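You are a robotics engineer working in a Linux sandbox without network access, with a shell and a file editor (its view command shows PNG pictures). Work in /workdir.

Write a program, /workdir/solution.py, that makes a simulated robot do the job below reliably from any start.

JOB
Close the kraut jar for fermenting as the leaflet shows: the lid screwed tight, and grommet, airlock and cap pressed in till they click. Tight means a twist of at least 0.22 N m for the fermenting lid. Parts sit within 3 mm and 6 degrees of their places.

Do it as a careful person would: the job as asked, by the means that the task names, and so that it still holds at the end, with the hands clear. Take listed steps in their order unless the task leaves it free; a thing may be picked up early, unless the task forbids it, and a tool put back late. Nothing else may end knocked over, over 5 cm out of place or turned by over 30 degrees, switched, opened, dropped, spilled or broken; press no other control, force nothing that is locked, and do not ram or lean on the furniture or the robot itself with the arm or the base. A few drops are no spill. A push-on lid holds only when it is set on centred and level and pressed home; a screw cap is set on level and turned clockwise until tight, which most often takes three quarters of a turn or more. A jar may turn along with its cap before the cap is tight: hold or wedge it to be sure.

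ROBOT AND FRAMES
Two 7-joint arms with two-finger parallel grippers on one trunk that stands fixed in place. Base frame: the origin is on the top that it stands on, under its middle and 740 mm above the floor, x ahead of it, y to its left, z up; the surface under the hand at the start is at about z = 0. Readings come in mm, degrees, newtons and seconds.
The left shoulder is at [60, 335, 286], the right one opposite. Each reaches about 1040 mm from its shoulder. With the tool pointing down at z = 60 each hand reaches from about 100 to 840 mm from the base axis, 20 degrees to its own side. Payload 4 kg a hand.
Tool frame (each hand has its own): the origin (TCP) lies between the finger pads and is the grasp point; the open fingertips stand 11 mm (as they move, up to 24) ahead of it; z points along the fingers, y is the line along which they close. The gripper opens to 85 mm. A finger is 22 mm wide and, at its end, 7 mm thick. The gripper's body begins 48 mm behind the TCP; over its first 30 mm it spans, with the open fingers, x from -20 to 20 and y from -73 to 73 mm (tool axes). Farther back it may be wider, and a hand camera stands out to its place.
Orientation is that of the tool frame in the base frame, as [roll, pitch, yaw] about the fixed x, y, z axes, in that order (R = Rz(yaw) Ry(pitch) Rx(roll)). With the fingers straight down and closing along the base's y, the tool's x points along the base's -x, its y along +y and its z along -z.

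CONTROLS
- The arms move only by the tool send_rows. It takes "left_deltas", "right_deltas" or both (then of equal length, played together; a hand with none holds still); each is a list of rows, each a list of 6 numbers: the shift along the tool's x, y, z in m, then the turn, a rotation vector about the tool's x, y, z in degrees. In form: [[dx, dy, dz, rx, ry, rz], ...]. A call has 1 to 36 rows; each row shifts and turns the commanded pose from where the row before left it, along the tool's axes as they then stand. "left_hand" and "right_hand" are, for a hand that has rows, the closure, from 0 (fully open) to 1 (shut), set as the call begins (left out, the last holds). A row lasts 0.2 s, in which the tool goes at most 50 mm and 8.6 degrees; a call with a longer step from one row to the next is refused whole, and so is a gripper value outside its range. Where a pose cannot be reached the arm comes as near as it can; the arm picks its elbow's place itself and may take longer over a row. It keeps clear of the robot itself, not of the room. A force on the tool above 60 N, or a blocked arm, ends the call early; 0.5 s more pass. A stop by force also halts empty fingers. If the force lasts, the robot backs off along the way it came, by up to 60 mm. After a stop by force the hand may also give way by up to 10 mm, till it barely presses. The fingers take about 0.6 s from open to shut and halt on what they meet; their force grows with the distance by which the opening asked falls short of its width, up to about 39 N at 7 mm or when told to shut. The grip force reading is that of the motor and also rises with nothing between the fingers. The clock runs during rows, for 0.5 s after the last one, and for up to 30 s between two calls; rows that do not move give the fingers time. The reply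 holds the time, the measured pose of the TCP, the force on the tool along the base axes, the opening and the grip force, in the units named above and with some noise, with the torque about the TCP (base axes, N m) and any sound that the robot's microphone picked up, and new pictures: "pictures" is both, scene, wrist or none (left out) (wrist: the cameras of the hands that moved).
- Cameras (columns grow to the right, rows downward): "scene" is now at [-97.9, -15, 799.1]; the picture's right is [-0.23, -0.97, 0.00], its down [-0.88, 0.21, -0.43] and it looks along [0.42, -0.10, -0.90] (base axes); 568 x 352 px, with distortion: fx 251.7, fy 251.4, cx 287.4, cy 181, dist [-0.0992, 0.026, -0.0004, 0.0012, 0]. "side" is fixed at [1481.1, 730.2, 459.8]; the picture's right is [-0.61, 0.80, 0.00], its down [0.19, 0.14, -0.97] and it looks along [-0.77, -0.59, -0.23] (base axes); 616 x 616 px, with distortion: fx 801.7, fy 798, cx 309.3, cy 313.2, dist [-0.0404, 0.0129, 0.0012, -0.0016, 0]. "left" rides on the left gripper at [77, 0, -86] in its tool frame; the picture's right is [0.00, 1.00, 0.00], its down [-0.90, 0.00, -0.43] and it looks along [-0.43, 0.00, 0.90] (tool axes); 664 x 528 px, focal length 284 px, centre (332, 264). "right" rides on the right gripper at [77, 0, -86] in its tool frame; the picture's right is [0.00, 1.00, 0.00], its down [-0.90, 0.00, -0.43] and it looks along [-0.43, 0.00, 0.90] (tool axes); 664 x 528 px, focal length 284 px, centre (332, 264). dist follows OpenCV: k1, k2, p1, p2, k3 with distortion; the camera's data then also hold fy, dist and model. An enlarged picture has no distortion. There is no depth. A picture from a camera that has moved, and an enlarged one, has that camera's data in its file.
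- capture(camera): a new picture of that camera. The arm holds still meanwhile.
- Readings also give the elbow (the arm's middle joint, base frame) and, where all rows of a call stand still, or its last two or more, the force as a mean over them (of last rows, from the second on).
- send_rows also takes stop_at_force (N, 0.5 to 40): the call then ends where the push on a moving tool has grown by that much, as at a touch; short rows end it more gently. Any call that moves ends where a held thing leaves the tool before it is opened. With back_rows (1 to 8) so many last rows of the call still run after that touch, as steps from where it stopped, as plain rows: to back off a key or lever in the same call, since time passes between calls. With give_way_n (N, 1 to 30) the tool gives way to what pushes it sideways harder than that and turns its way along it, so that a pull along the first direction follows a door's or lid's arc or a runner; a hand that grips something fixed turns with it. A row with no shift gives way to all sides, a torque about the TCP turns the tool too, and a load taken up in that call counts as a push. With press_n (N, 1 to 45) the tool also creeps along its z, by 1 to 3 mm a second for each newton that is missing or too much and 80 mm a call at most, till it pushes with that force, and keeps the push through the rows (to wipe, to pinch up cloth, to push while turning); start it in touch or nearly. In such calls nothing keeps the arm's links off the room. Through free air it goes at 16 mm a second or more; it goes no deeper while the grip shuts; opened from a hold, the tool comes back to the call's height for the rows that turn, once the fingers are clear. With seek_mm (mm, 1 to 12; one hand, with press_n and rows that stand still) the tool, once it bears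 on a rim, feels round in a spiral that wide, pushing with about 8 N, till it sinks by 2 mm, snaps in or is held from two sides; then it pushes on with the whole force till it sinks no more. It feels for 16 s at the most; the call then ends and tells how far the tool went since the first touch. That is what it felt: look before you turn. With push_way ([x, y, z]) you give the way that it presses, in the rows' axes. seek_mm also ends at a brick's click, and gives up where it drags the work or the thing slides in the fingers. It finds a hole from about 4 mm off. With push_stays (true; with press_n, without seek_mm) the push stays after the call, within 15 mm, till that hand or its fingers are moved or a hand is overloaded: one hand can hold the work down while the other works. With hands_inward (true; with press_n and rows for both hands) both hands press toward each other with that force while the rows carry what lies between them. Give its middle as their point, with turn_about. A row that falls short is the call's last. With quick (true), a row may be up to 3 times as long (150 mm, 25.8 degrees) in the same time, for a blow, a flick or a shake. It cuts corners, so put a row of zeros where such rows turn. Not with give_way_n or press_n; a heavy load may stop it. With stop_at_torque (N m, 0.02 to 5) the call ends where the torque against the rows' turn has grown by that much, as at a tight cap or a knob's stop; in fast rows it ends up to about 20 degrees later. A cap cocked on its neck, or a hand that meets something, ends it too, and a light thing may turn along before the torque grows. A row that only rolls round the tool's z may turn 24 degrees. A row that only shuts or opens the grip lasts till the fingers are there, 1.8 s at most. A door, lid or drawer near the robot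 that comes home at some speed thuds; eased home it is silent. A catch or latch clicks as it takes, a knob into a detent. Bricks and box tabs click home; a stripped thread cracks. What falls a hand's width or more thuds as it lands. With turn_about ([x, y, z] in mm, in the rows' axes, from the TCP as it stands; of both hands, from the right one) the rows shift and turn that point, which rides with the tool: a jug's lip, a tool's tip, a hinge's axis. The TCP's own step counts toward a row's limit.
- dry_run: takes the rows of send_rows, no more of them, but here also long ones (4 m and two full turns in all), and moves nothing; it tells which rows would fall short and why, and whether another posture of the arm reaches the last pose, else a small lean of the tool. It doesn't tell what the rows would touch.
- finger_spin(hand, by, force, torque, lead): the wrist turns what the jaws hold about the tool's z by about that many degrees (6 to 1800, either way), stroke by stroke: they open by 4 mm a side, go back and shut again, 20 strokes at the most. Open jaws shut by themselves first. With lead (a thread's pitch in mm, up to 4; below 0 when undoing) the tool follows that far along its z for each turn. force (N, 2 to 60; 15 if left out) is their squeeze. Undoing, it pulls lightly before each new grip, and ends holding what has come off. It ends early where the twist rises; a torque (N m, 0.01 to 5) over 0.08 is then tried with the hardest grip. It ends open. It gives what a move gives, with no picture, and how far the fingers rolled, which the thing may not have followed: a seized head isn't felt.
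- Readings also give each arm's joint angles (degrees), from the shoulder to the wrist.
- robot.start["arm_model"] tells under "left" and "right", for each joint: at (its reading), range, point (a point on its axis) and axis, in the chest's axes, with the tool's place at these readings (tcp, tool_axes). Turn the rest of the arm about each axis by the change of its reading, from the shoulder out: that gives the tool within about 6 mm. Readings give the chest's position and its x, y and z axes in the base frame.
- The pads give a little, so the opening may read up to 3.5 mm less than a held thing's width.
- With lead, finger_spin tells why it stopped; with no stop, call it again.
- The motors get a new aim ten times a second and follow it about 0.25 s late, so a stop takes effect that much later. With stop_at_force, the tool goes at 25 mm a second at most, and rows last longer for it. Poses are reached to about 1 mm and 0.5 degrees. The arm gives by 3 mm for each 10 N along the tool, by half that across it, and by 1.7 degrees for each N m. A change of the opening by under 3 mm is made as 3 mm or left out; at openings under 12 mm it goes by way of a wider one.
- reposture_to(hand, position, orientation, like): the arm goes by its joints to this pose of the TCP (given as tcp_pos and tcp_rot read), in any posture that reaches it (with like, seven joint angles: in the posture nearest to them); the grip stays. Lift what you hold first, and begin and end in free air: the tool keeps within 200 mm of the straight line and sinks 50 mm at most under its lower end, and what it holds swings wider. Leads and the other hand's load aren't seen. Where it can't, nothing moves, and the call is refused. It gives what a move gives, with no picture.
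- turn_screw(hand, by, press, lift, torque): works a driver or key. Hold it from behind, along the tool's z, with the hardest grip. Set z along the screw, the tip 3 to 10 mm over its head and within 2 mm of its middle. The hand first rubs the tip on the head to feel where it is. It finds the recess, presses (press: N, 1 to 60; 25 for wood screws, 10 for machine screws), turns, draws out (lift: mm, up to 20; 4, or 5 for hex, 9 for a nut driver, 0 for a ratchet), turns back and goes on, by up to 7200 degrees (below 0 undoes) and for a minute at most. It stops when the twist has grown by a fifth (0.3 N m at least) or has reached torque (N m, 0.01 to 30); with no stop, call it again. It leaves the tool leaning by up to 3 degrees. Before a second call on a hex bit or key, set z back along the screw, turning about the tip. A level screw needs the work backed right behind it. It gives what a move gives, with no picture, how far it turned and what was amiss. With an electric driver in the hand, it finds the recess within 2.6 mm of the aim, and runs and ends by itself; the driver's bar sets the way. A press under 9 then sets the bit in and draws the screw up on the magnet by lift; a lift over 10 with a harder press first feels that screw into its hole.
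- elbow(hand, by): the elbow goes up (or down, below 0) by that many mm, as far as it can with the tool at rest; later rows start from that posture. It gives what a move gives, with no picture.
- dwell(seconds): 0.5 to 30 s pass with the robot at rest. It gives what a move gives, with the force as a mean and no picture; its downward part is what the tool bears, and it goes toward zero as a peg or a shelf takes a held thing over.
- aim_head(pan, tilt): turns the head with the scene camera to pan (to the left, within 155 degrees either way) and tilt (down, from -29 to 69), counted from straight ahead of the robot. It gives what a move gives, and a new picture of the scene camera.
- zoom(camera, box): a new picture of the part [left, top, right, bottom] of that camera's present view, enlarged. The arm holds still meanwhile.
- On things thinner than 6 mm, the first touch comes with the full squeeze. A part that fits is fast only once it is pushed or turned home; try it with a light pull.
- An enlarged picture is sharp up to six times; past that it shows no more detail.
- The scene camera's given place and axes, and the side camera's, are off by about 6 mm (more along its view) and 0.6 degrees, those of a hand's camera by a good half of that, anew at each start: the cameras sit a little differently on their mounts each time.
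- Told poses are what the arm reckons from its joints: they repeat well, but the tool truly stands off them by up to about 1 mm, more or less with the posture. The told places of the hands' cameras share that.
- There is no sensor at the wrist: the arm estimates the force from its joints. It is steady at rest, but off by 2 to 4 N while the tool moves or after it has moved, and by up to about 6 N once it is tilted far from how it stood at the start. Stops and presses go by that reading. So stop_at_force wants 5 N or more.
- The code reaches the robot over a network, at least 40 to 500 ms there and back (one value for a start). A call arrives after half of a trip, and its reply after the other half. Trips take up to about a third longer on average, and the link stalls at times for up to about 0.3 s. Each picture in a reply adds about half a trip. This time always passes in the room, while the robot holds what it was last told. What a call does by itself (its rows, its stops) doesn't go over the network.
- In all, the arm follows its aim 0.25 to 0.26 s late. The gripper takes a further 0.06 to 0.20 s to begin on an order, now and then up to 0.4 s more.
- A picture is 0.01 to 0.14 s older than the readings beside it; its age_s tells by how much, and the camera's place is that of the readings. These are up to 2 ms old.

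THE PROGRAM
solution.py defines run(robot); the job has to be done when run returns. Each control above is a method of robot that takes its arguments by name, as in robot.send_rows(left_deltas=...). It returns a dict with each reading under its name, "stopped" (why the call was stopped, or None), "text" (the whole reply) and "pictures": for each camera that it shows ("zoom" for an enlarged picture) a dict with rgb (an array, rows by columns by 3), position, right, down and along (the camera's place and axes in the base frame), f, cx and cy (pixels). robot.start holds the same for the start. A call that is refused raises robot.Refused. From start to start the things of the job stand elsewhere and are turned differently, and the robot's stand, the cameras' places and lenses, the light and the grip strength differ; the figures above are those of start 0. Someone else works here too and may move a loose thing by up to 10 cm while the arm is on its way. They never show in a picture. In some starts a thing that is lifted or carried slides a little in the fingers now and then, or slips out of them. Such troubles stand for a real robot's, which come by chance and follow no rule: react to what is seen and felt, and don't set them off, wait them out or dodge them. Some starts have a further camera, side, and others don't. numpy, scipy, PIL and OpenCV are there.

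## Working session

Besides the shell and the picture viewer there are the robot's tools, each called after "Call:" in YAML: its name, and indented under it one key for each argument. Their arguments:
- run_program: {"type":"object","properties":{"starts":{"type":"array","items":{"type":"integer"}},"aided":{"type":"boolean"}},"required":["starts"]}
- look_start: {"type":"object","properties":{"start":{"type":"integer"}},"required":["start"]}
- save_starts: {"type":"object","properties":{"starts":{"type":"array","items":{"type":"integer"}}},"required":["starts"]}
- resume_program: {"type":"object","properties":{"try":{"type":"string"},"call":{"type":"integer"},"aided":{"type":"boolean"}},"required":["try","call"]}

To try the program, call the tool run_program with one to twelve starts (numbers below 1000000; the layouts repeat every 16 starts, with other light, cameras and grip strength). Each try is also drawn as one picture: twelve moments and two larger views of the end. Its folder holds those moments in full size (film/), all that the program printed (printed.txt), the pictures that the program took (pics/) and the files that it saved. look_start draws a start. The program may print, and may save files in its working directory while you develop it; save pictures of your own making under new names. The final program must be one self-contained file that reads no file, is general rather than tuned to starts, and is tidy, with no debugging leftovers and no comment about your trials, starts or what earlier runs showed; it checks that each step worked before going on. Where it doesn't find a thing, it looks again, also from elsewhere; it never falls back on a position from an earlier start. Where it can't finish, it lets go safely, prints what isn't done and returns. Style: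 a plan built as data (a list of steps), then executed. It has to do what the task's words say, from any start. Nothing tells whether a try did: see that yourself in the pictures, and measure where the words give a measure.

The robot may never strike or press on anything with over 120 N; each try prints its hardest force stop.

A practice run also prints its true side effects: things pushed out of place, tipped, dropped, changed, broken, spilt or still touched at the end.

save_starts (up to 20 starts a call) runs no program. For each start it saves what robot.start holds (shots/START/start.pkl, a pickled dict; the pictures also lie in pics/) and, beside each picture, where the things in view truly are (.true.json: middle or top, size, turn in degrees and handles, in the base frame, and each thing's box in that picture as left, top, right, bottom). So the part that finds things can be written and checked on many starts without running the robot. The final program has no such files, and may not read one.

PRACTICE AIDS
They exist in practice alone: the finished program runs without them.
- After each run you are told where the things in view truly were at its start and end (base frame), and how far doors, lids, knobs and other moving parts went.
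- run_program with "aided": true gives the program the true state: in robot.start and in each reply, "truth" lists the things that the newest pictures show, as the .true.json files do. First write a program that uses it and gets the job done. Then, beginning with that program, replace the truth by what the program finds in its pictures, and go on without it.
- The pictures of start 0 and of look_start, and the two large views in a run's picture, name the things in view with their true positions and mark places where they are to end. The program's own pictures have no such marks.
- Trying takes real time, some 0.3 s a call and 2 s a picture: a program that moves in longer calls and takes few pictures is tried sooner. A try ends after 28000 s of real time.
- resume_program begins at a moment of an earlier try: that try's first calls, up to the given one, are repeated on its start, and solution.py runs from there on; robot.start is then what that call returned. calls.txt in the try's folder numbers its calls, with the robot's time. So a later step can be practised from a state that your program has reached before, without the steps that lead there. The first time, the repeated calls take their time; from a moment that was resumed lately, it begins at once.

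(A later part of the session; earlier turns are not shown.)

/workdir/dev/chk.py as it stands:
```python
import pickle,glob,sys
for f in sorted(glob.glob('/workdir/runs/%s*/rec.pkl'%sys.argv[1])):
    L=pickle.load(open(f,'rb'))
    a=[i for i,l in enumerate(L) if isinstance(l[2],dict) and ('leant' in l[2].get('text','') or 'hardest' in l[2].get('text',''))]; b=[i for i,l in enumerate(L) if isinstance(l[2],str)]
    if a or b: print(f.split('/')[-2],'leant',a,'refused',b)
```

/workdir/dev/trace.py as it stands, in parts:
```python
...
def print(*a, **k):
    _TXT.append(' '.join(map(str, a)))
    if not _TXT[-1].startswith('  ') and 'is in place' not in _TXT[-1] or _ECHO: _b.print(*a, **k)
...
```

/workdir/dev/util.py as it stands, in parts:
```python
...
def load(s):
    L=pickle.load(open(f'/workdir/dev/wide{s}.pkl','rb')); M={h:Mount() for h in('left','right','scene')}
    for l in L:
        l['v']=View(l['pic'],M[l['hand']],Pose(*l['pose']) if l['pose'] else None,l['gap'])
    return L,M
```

Call:
run_program:
  starts: [130,131,132,133,134,135,136,137,138,139,140,141]

```text
start 130: the program ran to its end; ended at 892 s after 373 calls; force stops 0; side effects: none; picture: runs/048_start130/film.png
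truly, at the start (base frame, mm): stemmed press plate middle [156.0, -2.0, 20.0], turned -41.0 degrees; stoneware weight middle [255.0, -212.0, 13.0], turned -164.0 degrees; lip seal middle [392.0, 104.0, 6.0], turned 79.0 degrees; airlock bell middle [363.0, -13.0, 16.0], turned 103.0 degrees; fermenting lid middle [167.0, 173.0, 19.0], turned -111.0 degrees; rubber grommet middle [614.0, -91.0, 10.0], turned 88.0 degrees; airlock cup middle [662.0, -370.0, 19.0], turned 147.0 degrees; airlock cap middle [516.0, -11.0, 7.0], turned -49.0 degrees; square kraut jar middle [404.0, -107.0, 68.0], turned -45.0 degrees; fermenting jar leaflet middle [447.0, 310.0, 133.0], turned -44.0 degrees; airlock block middle [553.0, -185.0, 12.0], turned -45.0 degrees
truly, at the end (base frame, mm): stemmed press plate middle [405.0, -108.0, 105.0], turned -87.0 degrees; stoneware weight middle [405.0, -108.0, 102.0], turned -151.0 degrees; lip seal middle [404.0, -108.0, 132.0], turned 80.0 degrees; airlock bell middle [404.0, -106.0, 201.0], turned 76.0 degrees; fermenting lid middle [404.0, -107.0, 141.0], turned 16.0 degrees; rubber grommet middle [404.0, -107.0, 160.0], turned 89.0 degrees; airlock cup middle [404.0, -107.0, 185.0], turned 155.0 degrees; airlock cap middle [404.0, -107.0, 217.0], turned -48.0 degrees; fermenting jar leaflet middle [447.0, 310.0, 133.0], turned -44.0 degrees; square kraut jar middle [404.0, -107.0, 68.0], turned -46.0 degrees
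grommet: the fingers shut to 0 mm and not on the grommet
grommet: it is no longer where it was
the jar is closed
calls 374 robot t 891.4 cpu 67 heard [(248, 'snap'), (299, 'snap'), (364, 'snap')]

start 131: the program ran to its end; ended at 1235 s after 519 calls; force stops 0; side effects: none; picture: runs/048_start131/film.png
truly, at the start (base frame, mm): stemmed press plate middle [224.0, 75.0, 20.0], turned -64.0 degrees; stoneware weight middle [133.0, -157.0, 13.0], turned -95.0 degrees; lip seal middle [411.0, 117.0, 6.0], turned -28.0 degrees; airlock bell middle [239.0, -255.0, 16.0], turned -85.0 degrees; fermenting lid middle [192.0, 248.0, 19.0], turned -20.0 degrees; rubber grommet middle [239.0, -115.0, 10.0], turned -17.0 degrees; airlock cup middle [492.0, -292.0, 19.0], turned 146.0 degrees; airlock cap middle [687.0, -162.0, 7.0], turned -137.0 degrees; square kraut jar middle [334.0, -37.0, 68.0], turned -45.0 degrees; airlock block middle [482.0, -115.0, 12.0], turned -45.0 degrees; fermenting jar leaflet middle [432.0, 339.0, 133.0], turned -46.0 degrees
truly, at the end (base frame, mm): stemmed press plate middle [334.0, -38.0, 105.0], turned -92.0 degrees; stoneware weight middle [335.0, -37.0, 102.0], turned -80.0 degrees; lip seal middle [335.0, -37.0, 132.0], turned -42.0 degrees; airlock bell middle [335.0, -37.0, 201.0], turned -92.0 degrees; fermenting lid middle [334.0, -37.0, 141.0], turned 102.0 degrees; rubber grommet middle [334.0, -37.0, 160.0], turned 34.0 degrees; airlock cup middle [334.0, -37.0, 185.0], turned -19.0 degrees; airlock cap middle [334.0, -37.0, 217.0], turned -107.0 degrees; fermenting jar leaflet middle [432.0, 339.0, 133.0], turned -46.0 degrees; square kraut jar middle [334.0, -37.0, 68.0], turned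 -45.0 degrees
lid: the fingers shut to 0 mm and not on the lid
lid: it is no longer where it was
lid: the lid left the fingers
grommet: the grommet left the fingers
grommet: it sits 1.4 mm off the middle, 16 degrees askew and 6.9 mm high
cup: the cup left the fingers
the jar is closed
calls 520 robot t 1234.9 cpu 100 heard [(219, 'thud'), (359, 'snap'), (379, 'thud'), (440, 'snap'), (510, 'snap')]

start 132: the program ran to its end; ended at 716 s after 341 calls; force stops 0; side effects: none; picture: runs/048_start132/film.png
truly, at the start (base frame, mm): stemmed press plate middle [537.0, 110.0, 20.0], turned -8.0 degrees; stoneware weight middle [622.0, 31.0, 13.0], turned 27.0 degrees; lip seal middle [630.0, -179.0, 6.0], turned -48.0 degrees; airlock bell middle [426.0, 138.0, 16.0], turned 64.0 degrees; fermenting lid middle [802.0, -106.0, 19.0], turned 118.0 degrees; rubber grommet middle [320.0, -18.0, 10.0], turned 119.0 degrees; airlock cup middle [384.0, -180.0, 19.0], turned -20.0 degrees; airlock cap middle [151.0, -4.0, 7.0], turned 41.0 degrees; fermenting jar leaflet middle [660.0, -374.0, 133.0], turned -179.0 degrees; square kraut jar middle [438.0, -60.0, 68.0], turned 180.0 degrees; airlock block middle [278.0, -110.0, 12.0], turned 180.0 degrees
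truly, at the end (base frame, mm): stemmed press plate middle [438.0, -62.0, 105.0], turned -21.0 degrees; stoneware weight middle [438.0, -62.0, 102.0], turned 11.0 degrees; lip seal middle [438.0, -60.0, 132.0], turned -33.0 degrees; airlock bell middle [438.0, -61.0, 201.0], turned 53.0 degrees; fermenting lid middle [438.0, -60.0, 141.0], turned -55.0 degrees; rubber grommet middle [438.0, -60.0, 160.0], turned 118.0 degrees; airlock cup middle [438.0, -60.0, 185.0], turned 160.0 degrees; airlock cap middle [438.0, -60.0, 217.0], turned -4.0 degrees; airlock block middle [278.0, -110.0, 12.0], turned 180.0 degrees; square kraut jar middle [438.0, -60.0, 68.0], turned -179.0 degrees
the jar is closed
calls 342 robot t 715.9 cpu 60 heard [(213, 'snap'), (264, 'snap'), (332, 'snap')]

start 133: the program ran to its end; ended at 729 s after 373 calls; force stops 0; side effects: none; picture: runs/048_start133/film.png
truly, at the start (base frame, mm): stemmed press plate middle [316.0, 97.0, 20.0], turned -103.0 degrees; stoneware weight middle [493.0, 101.0, 13.0], turned 75.0 degrees; lip seal middle [599.0, 67.0, 6.0], turned -40.0 degrees; airlock bell middle [412.0, 110.0, 16.0], turned 94.0 degrees; fermenting lid middle [450.0, -139.0, 19.0], turned 45.0 degrees; rubber grommet middle [180.0, -247.0, 10.0], turned -168.0 degrees; airlock cup middle [194.0, -179.0, 19.0], turned 163.0 degrees; airlock cap middle [151.0, -39.0, 7.0], turned -82.0 degrees; square kraut jar middle [438.0, -10.0, 68.0], turned 180.0 degrees; fermenting jar leaflet middle [641.0, -329.0, 133.0], turned 180.0 degrees; airlock block middle [263.0, -88.0, 12.0], turned 162.0 degrees
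truly, at the end (base frame, mm): stemmed press plate middle [438.0, -10.0, 105.0], turned -147.0 degrees; stoneware weight middle [438.0, -9.0, 102.0], turned 76.0 degrees; lip seal middle [438.0, -10.0, 132.0], turned -55.0 degrees; airlock bell middle [439.0, -10.0, 201.0], turned 82.0 degrees; fermenting lid middle [438.0, -10.0, 141.0], turned -127.0 degrees; rubber grommet middle [438.0, -10.0, 160.0], turned -148.0 degrees; airlock cup middle [438.0, -10.0, 185.0], turned -92.0 degrees; airlock cap middle [438.0, -10.0, 217.0], turned -48.0 degrees; airlock block middle [263.0, -88.0, 12.0], turned 162.0 degrees
cap: it stands on a rim
cap: it stands on a rim
the jar is closed
calls 374 robot t 729.1 cpu 69 heard [(216, 'snap'), (273, 'snap'), (364, 'snap')]

start 134: the program ran to its end; ended at 777 s after 367 calls; force stops 0; side effects: none; picture: runs/048_start134/film.png
truly, at the start (base frame, mm): stemmed press plate middle [438.0, -156.0, 20.0], turned -120.0 degrees; stoneware weight middle [564.0, 8.0, 13.0], turned 100.0 degrees; lip seal middle [428.0, 220.0, 6.0], turned -47.0 degrees; airlock bell middle [119.0, 7.0, 16.0], turned 105.0 degrees; fermenting lid middle [799.0, -47.0, 19.0], turned 119.0 degrees; rubber grommet middle [128.0, 123.0, 10.0], turned 111.0 degrees; airlock cup middle [203.0, -110.0, 19.0], turned -168.0 degrees; airlock cap middle [199.0, 14.0, 7.0], turned 103.0 degrees; square kraut jar middle [438.0, -10.0, 68.0], turned 180.0 degrees; airlock block middle [278.0, -60.0, 12.0], turned 180.0 degrees; fermenting jar leaflet middle [731.0, -267.0, 133.0], turned 170.0 degrees
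truly, at the end (base frame, mm): stemmed press plate middle [437.0, -11.0, 105.0], turned -120.0 degrees; stoneware weight middle [437.0, -11.0, 102.0], turned 92.0 degrees; lip seal middle [438.0, -11.0, 132.0], turned -67.0 degrees; airlock bell middle [439.0, -10.0, 201.0], turned 58.0 degrees; fermenting lid middle [438.0, -10.0, 141.0], turned -40.0 degrees; rubber grommet middle [438.0, -10.0, 160.0], turned 68.0 degrees; airlock cup middle [438.0, -10.0, 185.0], turned -164.0 degrees; airlock cap middle [438.0, -10.0, 217.0], turned 43.0 degrees; airlock block middle [278.0, -60.0, 12.0], turned 180.0 degrees
seal: the fingers met something on the way down
the jar is closed
calls 368 robot t 776.5 cpu 69 heard [(243, 'snap'), (290, 'snap'), (358, 'snap')]

start 135: the program ran to its end; ended at 954 s after 421 calls; force stops 0; side effects: none; picture: runs/048_start135/film.png
truly, at the start (base frame, mm): stemmed press plate middle [478.0, 188.0, 20.0], turned 165.0 degrees; stoneware weight middle [448.0, 100.0, 13.0], turned 160.0 degrees; lip seal middle [556.0, -165.0, 6.0], turned -84.0 degrees; airlock bell middle [412.0, -116.0, 16.0], turned -3.0 degrees; fermenting lid middle [698.0, -13.0, 19.0], turned 40.0 degrees; rubber grommet middle [360.0, -213.0, 10.0], turned 0.0 degrees; airlock cup middle [163.0, -17.0, 19.0], turned -70.0 degrees; airlock cap middle [353.0, 133.0, 7.0], turned -91.0 degrees; square kraut jar middle [438.0, -10.0, 68.0], turned 180.0 degrees; airlock block middle [278.0, -60.0, 12.0], turned 180.0 degrees; fermenting jar leaflet middle [627.0, -342.0, 133.0], turned -180.0 degrees
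truly, at the end (base frame, mm): stemmed press plate middle [437.0, -10.0, 105.0], turned 146.0 degrees; stoneware weight middle [437.0, -10.0, 102.0], turned 133.0 degrees; lip seal middle [438.0, -10.0, 132.0], turned -56.0 degrees; airlock bell middle [438.0, -11.0, 201.0], turned 14.0 degrees; fermenting lid middle [438.0, -10.0, 141.0], turned -137.0 degrees; rubber grommet middle [438.0, -10.0, 160.0], turned 45.0 degrees; airlock cup middle [438.0, -10.0, 185.0], turned 61.0 degrees; airlock cap middle [438.0, -10.0, 217.0], turned -105.0 degrees
cup: the cup left the fingers
cap: it stands on a rim
cap: it stands on a rim
cap: it stands on a rim
the jar is closed
calls 422 robot t 953.5 cpu 78 heard [(234, 'snap'), (253, 'thud'), (314, 'snap'), (412, 'snap')]

start 136: the program ran to its end; ended at 829 s after 409 calls; force stops 0; side effects: none; picture: runs/048_start136/film.png
truly, at the start (base frame, mm): stemmed press plate middle [463.0, 46.0, 20.0], turned -153.0 degrees; stoneware weight middle [512.0, -49.0, 13.0], turned 139.0 degrees; lip seal middle [656.0, 103.0, 6.0], turned -82.0 degrees; airlock bell middle [483.0, -127.0, 16.0], turned -52.0 degrees; fermenting lid middle [738.0, -147.0, 19.0], turned 36.0 degrees; rubber grommet middle [227.0, 30.0, 10.0], turned -104.0 degrees; airlock cup middle [400.0, 151.0, 19.0], turned -99.0 degrees; airlock cap middle [125.0, -40.0, 7.0], turned 16.0 degrees; square kraut jar middle [388.0, -60.0, 68.0], turned 180.0 degrees; fermenting jar leaflet middle [630.0, -360.0, 133.0], turned 179.0 degrees; airlock block middle [228.0, -110.0, 12.0], turned 180.0 degrees
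truly, at the end (base frame, mm): stemmed press plate middle [388.0, -59.0, 105.0], turned -156.0 degrees; stoneware weight middle [388.0, -58.0, 102.0], turned 118.0 degrees; lip seal middle [388.0, -60.0, 133.0], turned -101.0 degrees; airlock bell middle [388.0, -60.0, 203.0], turned -29.0 degrees; fermenting lid middle [388.0, -60.0, 143.0], turned 57.0 degrees; rubber grommet middle [388.0, -60.0, 162.0], turned -135.0 degrees; airlock cup middle [388.0, -60.0, 187.0], turned -172.0 degrees; airlock cap middle [388.0, -60.0, 219.0], turned 31.0 degrees; square kraut jar middle [388.0, -60.0, 68.0], turned 178.0 degrees; airlock block middle [228.0, -110.0, 12.0], turned 180.0 degrees
cap: the fingers shut to 0 mm and not on the cap
cap: it is no longer where it was
cap: it stands on a rim
cap: it stands on a rim
the jar is closed
calls 410 robot t 828.8 cpu 61 heard [(236, 'snap'), (287, 'snap'), (400, 'snap')]

start 137: the program ran to its end; ended at 810 s after 380 calls; force stops 0; side effects: none; picture: runs/048_start137/film.png
truly, at the start (base frame, mm): stemmed press plate middle [632.0, 79.0, 20.0], turned 158.0 degrees; stoneware weight middle [712.0, -92.0, 13.0], turned -164.0 degrees; lip seal middle [604.0, -54.0, 6.0], turned -88.0 degrees; airlock bell middle [238.0, -182.0, 16.0], turned 145.0 degrees; fermenting lid middle [840.0, -4.0, 19.0], turned -99.0 degrees; rubber grommet middle [519.0, -78.0, 10.0], turned 151.0 degrees; airlock cup middle [221.0, 39.0, 19.0], turned 109.0 degrees; airlock cap middle [219.0, -250.0, 7.0], turned -19.0 degrees; square kraut jar middle [438.0, -10.0, 68.0], turned 180.0 degrees; fermenting jar leaflet middle [636.0, -306.0, 133.0], turned 175.0 degrees; airlock block middle [278.0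, -60.0, 12.0], turned 180.0 degrees
truly, at the end (base frame, mm): stemmed press plate middle [438.0, -10.0, 105.0], turned 144.0 degrees; stoneware weight middle [439.0, -10.0, 102.0], turned -133.0 degrees; lip seal middle [438.0, -10.0, 132.0], turned -74.0 degrees; airlock bell middle [439.0, -10.0, 201.0], turned 176.0 degrees; fermenting lid middle [438.0, -10.0, 141.0], turned 91.0 degrees; rubber grommet middle [438.0, -10.0, 160.0], turned 165.0 degrees; airlock cup middle [438.0, -10.0, 185.0], turned 166.0 degrees; airlock cap middle [438.0, -10.0, 217.0], turned 12.0 degrees; airlock block middle [278.0, -60.0, 12.0], turned 180.0 degrees
seal: the fingers shut to 0 mm and not on the seal
seal: it is no longer where it was
the jar is closed
calls 381 robot t 810.1 cpu 71 heard [(255, 'snap'), (300, 'snap'), (371, 'snap')]

start 138: the program ran to its end; ended at 894 s after 385 calls; force stops 0; side effects: none; picture: runs/048_start138/film.png
truly, at the start (base frame, mm): stemmed press plate middle [719.0, 41.0, 20.0], turned 102.0 degrees; stoneware weight middle [455.0, 199.0, 13.0], turned -84.0 degrees; lip seal middle [383.0, -188.0, 6.0], turned 109.0 degrees; airlock bell middle [175.0, -31.0, 16.0], turned 90.0 degrees; fermenting lid middle [607.0, -126.0, 19.0], turned -14.0 degrees; rubber grommet middle [272.0, 116.0, 10.0], turned -62.0 degrees; airlock cup middle [362.0, 154.0, 19.0], turned -38.0 degrees; airlock cap middle [190.0, -145.0, 7.0], turned -159.0 degrees; square kraut jar middle [438.0, -10.0, 68.0], turned 180.0 degrees; airlock block middle [278.0, -60.0, 12.0], turned 180.0 degrees
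truly, at the end (base frame, mm): stemmed press plate middle [437.0, -10.0, 105.0], turned 73.0 degrees; stoneware weight middle [436.0, -9.0, 102.0], turned -85.0 degrees; lip seal middle [438.0, -9.0, 132.0], turned -158.0 degrees; airlock bell middle [438.0, -11.0, 201.0], turned 120.0 degrees; fermenting lid middle [438.0, -10.0, 141.0], turned 171.0 degrees; rubber grommet middle [438.0, -10.0, 160.0], turned -75.0 degrees; airlock cup middle [438.0, -10.0, 185.0], turned 157.0 degrees; airlock cap middle [438.0, -10.0, 217.0], turned -115.0 degrees; airlock block middle [278.0, -60.0, 12.0], turned 180.0 degrees
weight: the fingers shut to 0 mm and not on the weight
weight: it is no longer where it was
the jar is closed
calls 386 robot t 893.5 cpu 77 heard [(258, 'snap'), (309, 'snap'), (376, 'snap')]

start 139: the program ran to its end; ended at 754 s after 370 calls; force stops 0; side effects: none; picture: runs/048_start139/film.png
truly, at the start (base frame, mm): stemmed press plate middle [695.0, -134.0, 20.0], turned 90.0 degrees; stoneware weight middle [689.0, 34.0, 13.0], turned 22.0 degrees; lip seal middle [481.0, -123.0, 6.0], turned 91.0 degrees; airlock bell middle [596.0, 96.0, 16.0], turned 51.0 degrees; fermenting lid middle [747.0, 169.0, 19.0], turned -163.0 degrees; rubber grommet middle [383.0, 204.0, 10.0], turned 141.0 degrees; airlock cup middle [180.0, -26.0, 19.0], turned 136.0 degrees; airlock cap middle [314.0, -146.0, 7.0], turned 98.0 degrees; square kraut jar middle [438.0, -10.0, 68.0], turned 180.0 degrees; airlock block middle [278.0, -60.0, 12.0], turned 180.0 degrees
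truly, at the end (base frame, mm): stemmed press plate middle [437.0, -9.0, 105.0], turned 105.0 degrees; stoneware weight middle [437.0, -8.0, 102.0], turned 5.0 degrees; lip seal middle [438.0, -10.0, 132.0], turned 79.0 degrees; airlock bell middle [438.0, -10.0, 201.0], turned 29.0 degrees; fermenting lid middle [438.0, -10.0, 141.0], turned -18.0 degrees; rubber grommet middle [438.0, -10.0, 160.0], turned 121.0 degrees; airlock cup middle [438.0, -10.0, 185.0], turned -161.0 degrees; airlock cap middle [438.0, -10.0, 217.0], turned 54.0 degrees; airlock block middle [278.0, -60.0, 12.0], turned 180.0 degrees
cap: it stands on a rim
the jar is closed
calls 371 robot t 754.3 cpu 69 heard [(234, 'snap'), (283, 'snap'), (361, 'snap')]

start 140: the program ran to its end; ended at 788 s after 354 calls; force stops 0; side effects: none; picture: runs/048_start140/film.png
truly, at the start (base frame, mm): stemmed press plate middle [495.0, 187.0, 20.0], turned -19.0 degrees; stoneware weight middle [678.0, 12.0, 13.0], turned 11.0 degrees; lip seal middle [454.0, -146.0, 6.0], turned -91.0 degrees; airlock bell middle [246.0, 190.0, 16.0], turned -154.0 degrees; fermenting lid middle [705.0, -109.0, 19.0], turned -46.0 degrees; rubber grommet middle [548.0, 109.0, 10.0], turned 31.0 degrees; airlock cup middle [574.0, 41.0, 19.0], turned 120.0 degrees; airlock cap middle [331.0, 75.0, 7.0], turned -90.0 degrees; square kraut jar middle [438.0, -10.0, 68.0], turned 180.0 degrees; airlock block middle [278.0, -60.0, 12.0], turned 180.0 degrees; fermenting jar leaflet middle [740.0, -297.0, 133.0], turned -179.0 degrees
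truly, at the end (base frame, mm): stemmed press plate middle [438.0, -12.0, 105.0], turned -32.0 degrees; stoneware weight middle [438.0, -12.0, 102.0], turned 19.0 degrees; lip seal middle [438.0, -10.0, 132.0], turned -75.0 degrees; airlock bell middle [439.0, -9.0, 201.0], turned 177.0 degrees; fermenting lid middle [438.0, -10.0, 141.0], turned 144.0 degrees; rubber grommet middle [438.0, -10.0, 160.0], turned -13.0 degrees; airlock cup middle [438.0, -10.0, 185.0], turned -89.0 degrees; airlock cap middle [438.0, -10.0, 217.0], turned -75.0 degrees; airlock block middle [278.0, -60.0, 12.0], turned 180.0 degrees
the jar is closed
calls 355 robot t 787.4 cpu 70 heard [(226, 'snap'), (277, 'snap'), (345, 'snap')]

start 141: the program ran to its end; ended at 720 s after 360 calls; force stops 0; side effects: none; picture: runs/048_start141/film.png
truly, at the start (base frame, mm): stemmed press plate middle [666.0, 54.0, 20.0], turned 161.0 degrees; stoneware weight middle [503.0, 92.0, 13.0], turned 45.0 degrees; lip seal middle [576.0, -128.0, 6.0], turned 11.0 degrees; airlock bell middle [216.0, -130.0, 16.0], turned -98.0 degrees; fermenting lid middle [737.0, -148.0, 19.0], turned -112.0 degrees; rubber grommet middle [404.0, -137.0, 10.0], turned -148.0 degrees; airlock cup middle [304.0, 40.0, 19.0], turned -174.0 degrees; airlock cap middle [244.0, 175.0, 7.0], turned 25.0 degrees; fermenting jar leaflet middle [661.0, -338.0, 133.0], turned 179.0 degrees; square kraut jar middle [438.0, -10.0, 68.0], turned 180.0 degrees; airlock block middle [278.0, -60.0, 12.0], turned 180.0 degrees
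truly, at the end (base frame, mm): stemmed press plate middle [438.0, -11.0, 105.0], turned 161.0 degrees; stoneware weight middle [439.0, -11.0, 102.0], turned 44.0 degrees; lip seal middle [438.0, -10.0, 132.0], turned -19.0 degrees; airlock bell middle [438.0, -11.0, 201.0], turned -33.0 degrees; fermenting lid middle [438.0, -10.0, 141.0], turned 92.0 degrees; rubber grommet middle [438.0, -10.0, 160.0], turned -103.0 degrees; airlock cup middle [438.0, -10.0, 185.0], turned 162.0 degrees; airlock cap middle [438.0, -10.0, 217.0], turned -5.0 degrees; airlock block middle [278.0, -60.0, 12.0], turned 180.0 degrees
the jar is closed
calls 361 robot t 719.9 cpu 65 heard [(226, 'snap'), (278, 'snap'), (351, 'snap')]
```

```bash
cd /workdir
python dev/chk.py 048; sed -n '/plan seal/,/lid is in place/p' runs/048_start136/trace.txt | cut -c1-210; echo; grep -h "finger_spin\|inspect lid" runs/04[478]*/trace.txt | cut -c1-200 | awk '{print}' | sed -e 's/F \[[^]]*\]//' | head -0; python - <<'E'
import pickle,glob
for f in sorted(glob.glob('/workdir/runs/04[478]*/rec.pkl')):
    L=pickle.load(open(f,'rb')); out=[]
    for i,(n,k,r) in enumerate(L):
        if n=='finger_spin': h=k['hand']; out.append('%s z%.1f>%.1f rolled %s %s'%(h[0],L[i-1][2][h+'_tcp_pos'][2],r[h+'_tcp_pos'][2],r.get('fingers rolled'),str(r['stopped'])[:0]))
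    t=open(f.replace('rec.pkl','trace.txt')).read().split('\n')
    z=lambda p:[l.split(']')[0].split()[-1]+'/'+l.split('tilt ')[1][:3] for l in t if 'inspect '+p in l]
    print(f.split('/')[-2][:3],f.split('/')[-2][9:],'seal',*z('seal'),'lid',*z('lid'),*out)
E
```

```text
  #110 t274 plan seal left cost 2 lean 0 open 29 [24. 53. -0. 60.  0. 68. 21.]
  #114 t281 measure left seal 0.98 [656.9 104.1   0. ] tilt 0.0 change [-0.5  0.5  0. ]
  #117 t288 grip seal 10.4 37.9 [631.6  78.8  27.6] [ -0.  -35.6  27.6]
  #121 t293 in hand seal 0.92 slid [-1.2 -1.2  0.9] tipped [ 0.  0. -0.] gap 10.4
  #124 t295 in hand seal 0.91 slid [ 0.1  0.  -0.2] tipped [ 0. -0.  0.] gap 10.4
     #126 send_rows [357.6, -78.1, 159.3] F [-0.5, 0.5, 1.0] gap 10.4   stopped in row 9 (left hand): the force on the tool changed by as much as was asked; the c
  #133 t310 inspect seal 0.86 [388.6 -59.1 131.5] tilt 0.2 from jar [-0.2 -0.2]
     #137 send_rows [389.0, -59.4, 160.7] F [0.4, 0.4, 1.1] gap 66.8   stopped in row 9 (left hand): the force on the tool changed by as much as was asked; the c
     #138 send_rows press 9 [389.0, -59.3, 160.4] F [1.0, -0.8, 9.2] gap 67.6   
     #139 send_rows press 18 [388.5, -59.0, 154.2] F [2.2, -1.1, 15.3] gap 68.4   
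     #140 send_rows press 27 [388.7, -58.9, 153.8] F [1.9, -0.7, 27.7] gap 70.4   
     #141 send_rows press 16.2 [388.3, -59.1, 154.4] F [2.0, -0.7, 16.8] gap 68.8   
     #142 send_rows press 6 [388.6, -59.1, 155.0] F [2.8, -1.2, 5.6] gap 67.2   
     #143 send_rows [387.6, -57.2, 194.1] F [-0.1, -0.8, -0.5] gap 66.8   stopped in row 2 (left hand): the held thing left the tool; the commanded pose is now the 
  #149 t340 inspect seal 0.90 [388.4 -58.7 125.5] tilt 0.6 from jar [-0.5  0.1]
the seal is in place
  #154 t348 inspect plate 0.80 [389.2 -57.4  84.6] tilt 0.2 from jar [0.3 1.4]
  #165 t368 inspect plate 0.80 [388.9 -57.9  84.8] tilt 0.1 from jar [0.  0.9]
the plate is in place
  #165 t368 plan lid right cost 15 lean 0 open 64 [15. 68. -0. 24.  0. 89. -0.]
  #170 t380 measure right lid 0.88 [ 738.2 -146.6    0. ] tilt 0.0 change [-0.3  0.5  0. ]
  #173 t387 grip lid 46.4 37.4 [ 737.9 -146.5   44.3] [ 0.3  0.1 44.3]
  #178 t395 in hand lid 0.85 slid [-0.1 -0.2  0.6] tipped [-0.  0. -0.] gap 46.4
  #180 t396 measure right seal 0.88 [387.8 -59.2 126.5] tilt 0.6 change [0.1 0.4 1.1]
  #183 t399 in hand lid 0.84 slid [-0.3 -0.2 -0.5] tipped [-0.  0. -0.] gap 46.4 seat [0. 0. 0.]
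  #192 t414 inspect lid 0.88 [388.1 -58.9 127.9] tilt 0.2 from jar [-0.   0.8]
     #196 finger_spin [388.5, -59.0, 169.7] F [-0.7, 1.1, -1.2] gap 68.4  362.0 the twist at the wrist rose to the torque asked for
  #203 t468 inspect lid 0.89 [387.9 -59.4 123.3] tilt 0.2 from jar [-0.2  0.3]
the lid is in place

044 104 seal 132.8/0.5 125.5/0.4 lid 127.6/0.1 121.8/0.2 r z173.2>166.7 rolled 548.0 
044 115 seal 131.2/0.8 124.5/0.2 lid 127.3/0.4 121.2/0.2 r z172.5>166.0 rolled 542.0 
044 116 seal 133.4/0.4 126.5/0.4 lid 127.7/0.3 121.5/0.2 r z172.9>167.9 rolled 532.0 
044 117 seal 133./0.9 130./5.2 127.7/3.4 125.7/0.6 125.7/1.0 lid 127.2/0.1 121.4/0.0 l z172.8>168.5 rolled 528.0 
044 118 seal 132.7/0.1 126.2/0.2 lid 127.8/0.1 121.5/0.4 r z173.2>167.8 rolled 532.0 
044 119 seal 132./0.9 125./0.5 lid 126.4/0.3 120.8/0.2 r z171.7>165.8 rolled 532.0 
044 120 seal 130.4/0.7 125.2/0.6 lid 127.5/0.2 121.8/0.3 r z173.1>166.6 rolled 541.0 
044 98 seal 133.9/0.2 127./0.5 lid 127.1/0.2 121.1/0.3 r z172.5>167.3 rolled 542.0 
047 121 seal 131.9/0.8 125.9/0.8 lid 127.4/0.2 121.2/0.4 l z172.8>166.8 rolled 521.0 
047 122 seal 133.2/0.4 126.6/0.7 lid 127.4/0.1 121.3/0.2 r z172.3>167.8 rolled 532.0 
047 123 seal 133.5/0.6 126.3/0.7 lid 127.7/0.4 121.3/0.2 l z173.1>167.2 rolled 522.0 
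047 124 seal 133.4/0.5 125.7/0.2 lid 127.9/0.6 121.9/1.0 r z173.3>167.5 rolled 532.0 
047 125 seal 131.2/1.0 126.3/0.5 lid 127.8/0.4 121.9/0.2 r z172.7>167.9 rolled 532.0 
047 126 seal 131.6/0.7 126.3/0.2 lid 127.5/0.4 121.4/0.5 r z173.0>166.9 rolled 542.0 
047 127 seal 134.7/0.2 126.9/0.1 lid 128.6/0.2 122.2/0.2 l z173.5>168.9 rolled 532.0 
047 128 seal 132.8/0.7 126.6/0.5 lid 127.5/0.5 122./0.7 r z172.7>167.6 rolled 542.0 
047 129 seal 132.2/0.5 125.1/0.8 lid 127.1/0.2 121.3/0.3 l z172.4>167.0 rolled 532.0 
047 98 seal 130.6/0.3 125.8/0.7 lid 127.3/0.3 121.3/0.3 r z172.5>167.6 rolled 542.0 
048 130 seal 133.3/0.4 126.1/0.8 lid 127.7/0.3 121.9/0.5 r z173.4>168.3 rolled 542.0 
048 131 seal 130.8/1.3 125.3/0.3 lid 126.3/0.1 120.7/1.2 r z171.7>164.9 rolled 542.0 
048 132 seal 131.7/0.4 125.7/0.8 lid 127.4/0.2 121./0.2 r z172.3>166.2 rolled 532.0 
048 133 seal 132.8/0.3 126.5/0.3 lid 128./0.2 122./0.3 l z173.1>167.7 rolled 522.0 
048 134 seal 132.3/0.2 126.2/0.4 lid 127.1/0.1 120.9/0.1 r z172.7>166.1 rolled 532.0 
048 135 seal 132.5/0.6 125.7/0.5 lid 127.2/0.2 121.1/0.3 r z172.0>166.2 rolled 532.0 
048 136 seal 131.5/0.2 125.5/0.6 lid 127.9/0.2 123.3/0.2 r z173.3>169.7 rolled 362.0 
048 137 seal 132.9/0.8 126.1/0.8 lid 128.5/0.4 122.7/0.3 l z173.4>168.1 rolled 522.0 
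048 138 seal 130.8/1.0 126.3/0.6 lid 128./0.3 121.8/0.4 r z173.7>167.2 rolled 532.0 
048 139 seal 134.9/0.2 126.5/0.5 lid 127.1/0.2 121./0.4 l z172.5>166.5 rolled 521.0 
048 140 seal 132.9/0.3 125.9/0.6 lid 127.3/0.4 121.3/0.3 r z172.4>166.7 rolled 532.0 
048 141 seal 132.6/0.4 127.5/0.2 lid 127.3/0.2 121.5/0.3 r z172.2>166.3 rolled 532.0 
```

```bash
cd /workdir; ls dev runs | head -120; wc -l dev/p*.py
```

```text
dev:
base.py
build.sh
cal01.pkl
calls.py
chk.py
draw.py
e1.py
e2.py
e3.py
e4.py
e4h.py
e5.py
ed.py
gaps.py
good047
hdr.py
log_jar0.pkl
log_parts0.pkl
mkprobe.py
mont.py
p0_head.py
p1_geom.py
p2_shapes.py
p2b_parts.py
p3_view.py
p4_find.py
p5_arm.py
p6_room.py
p7_crew.py
p8_job.py
pics.py
probe_head.py
refs.py
replay.py
show.py
t1.py
t10.py
t2.py
t3.py
t4.py
t5.py
t6.py
t7.py
t8.py
t9.py
trace.py
util.py
views.py
wide0.pkl
wide1.pkl
wide18.pkl
wide20.pkl
wide35.pkl
wide9.pkl

runs:
002_start0
003_start0
004_start0
005_start0
006_start0
006_start1
006_start18
006_start20
006_start35
006_start9
007_start7
008_start7
009_start7
010_start7
011_start7
012_start7
013_start7
014_start7
015_start7
016_start0
016_start1
016_start2
016_start7
017_start0
018_start0
019_start1
020_start1
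021_start0
022_start0
023_start0
024_start0
025_start0
026_start0
027_start0
028_start0
029_start10
029_start3
029_start4
029_start5
029_start6
029_start7
029_start8
029_start9
030_start4
031_start4
032_start2
032_start5
032_start6
033_start4
034_start4
035_start100
035_start101
035_start105
035_start107
035_start108
035_start109
035_start110
035_start111
036_start100
036_start102
036_start105
036_start110
036_start96
   17 dev/p0_head.py
   88 dev/p1_geom.py
  133 dev/p2_shapes.py
   56 dev/p2b_parts.py
  255 dev/p3_view.py
  244 dev/p4_find.py
  206 dev/p5_arm.py
  283 dev/p6_room.py
  246 dev/p7_crew.py
  376 dev/p8_job.py
    6 dev/pics.py
   19 dev/probe_head.py
 1929 total
```

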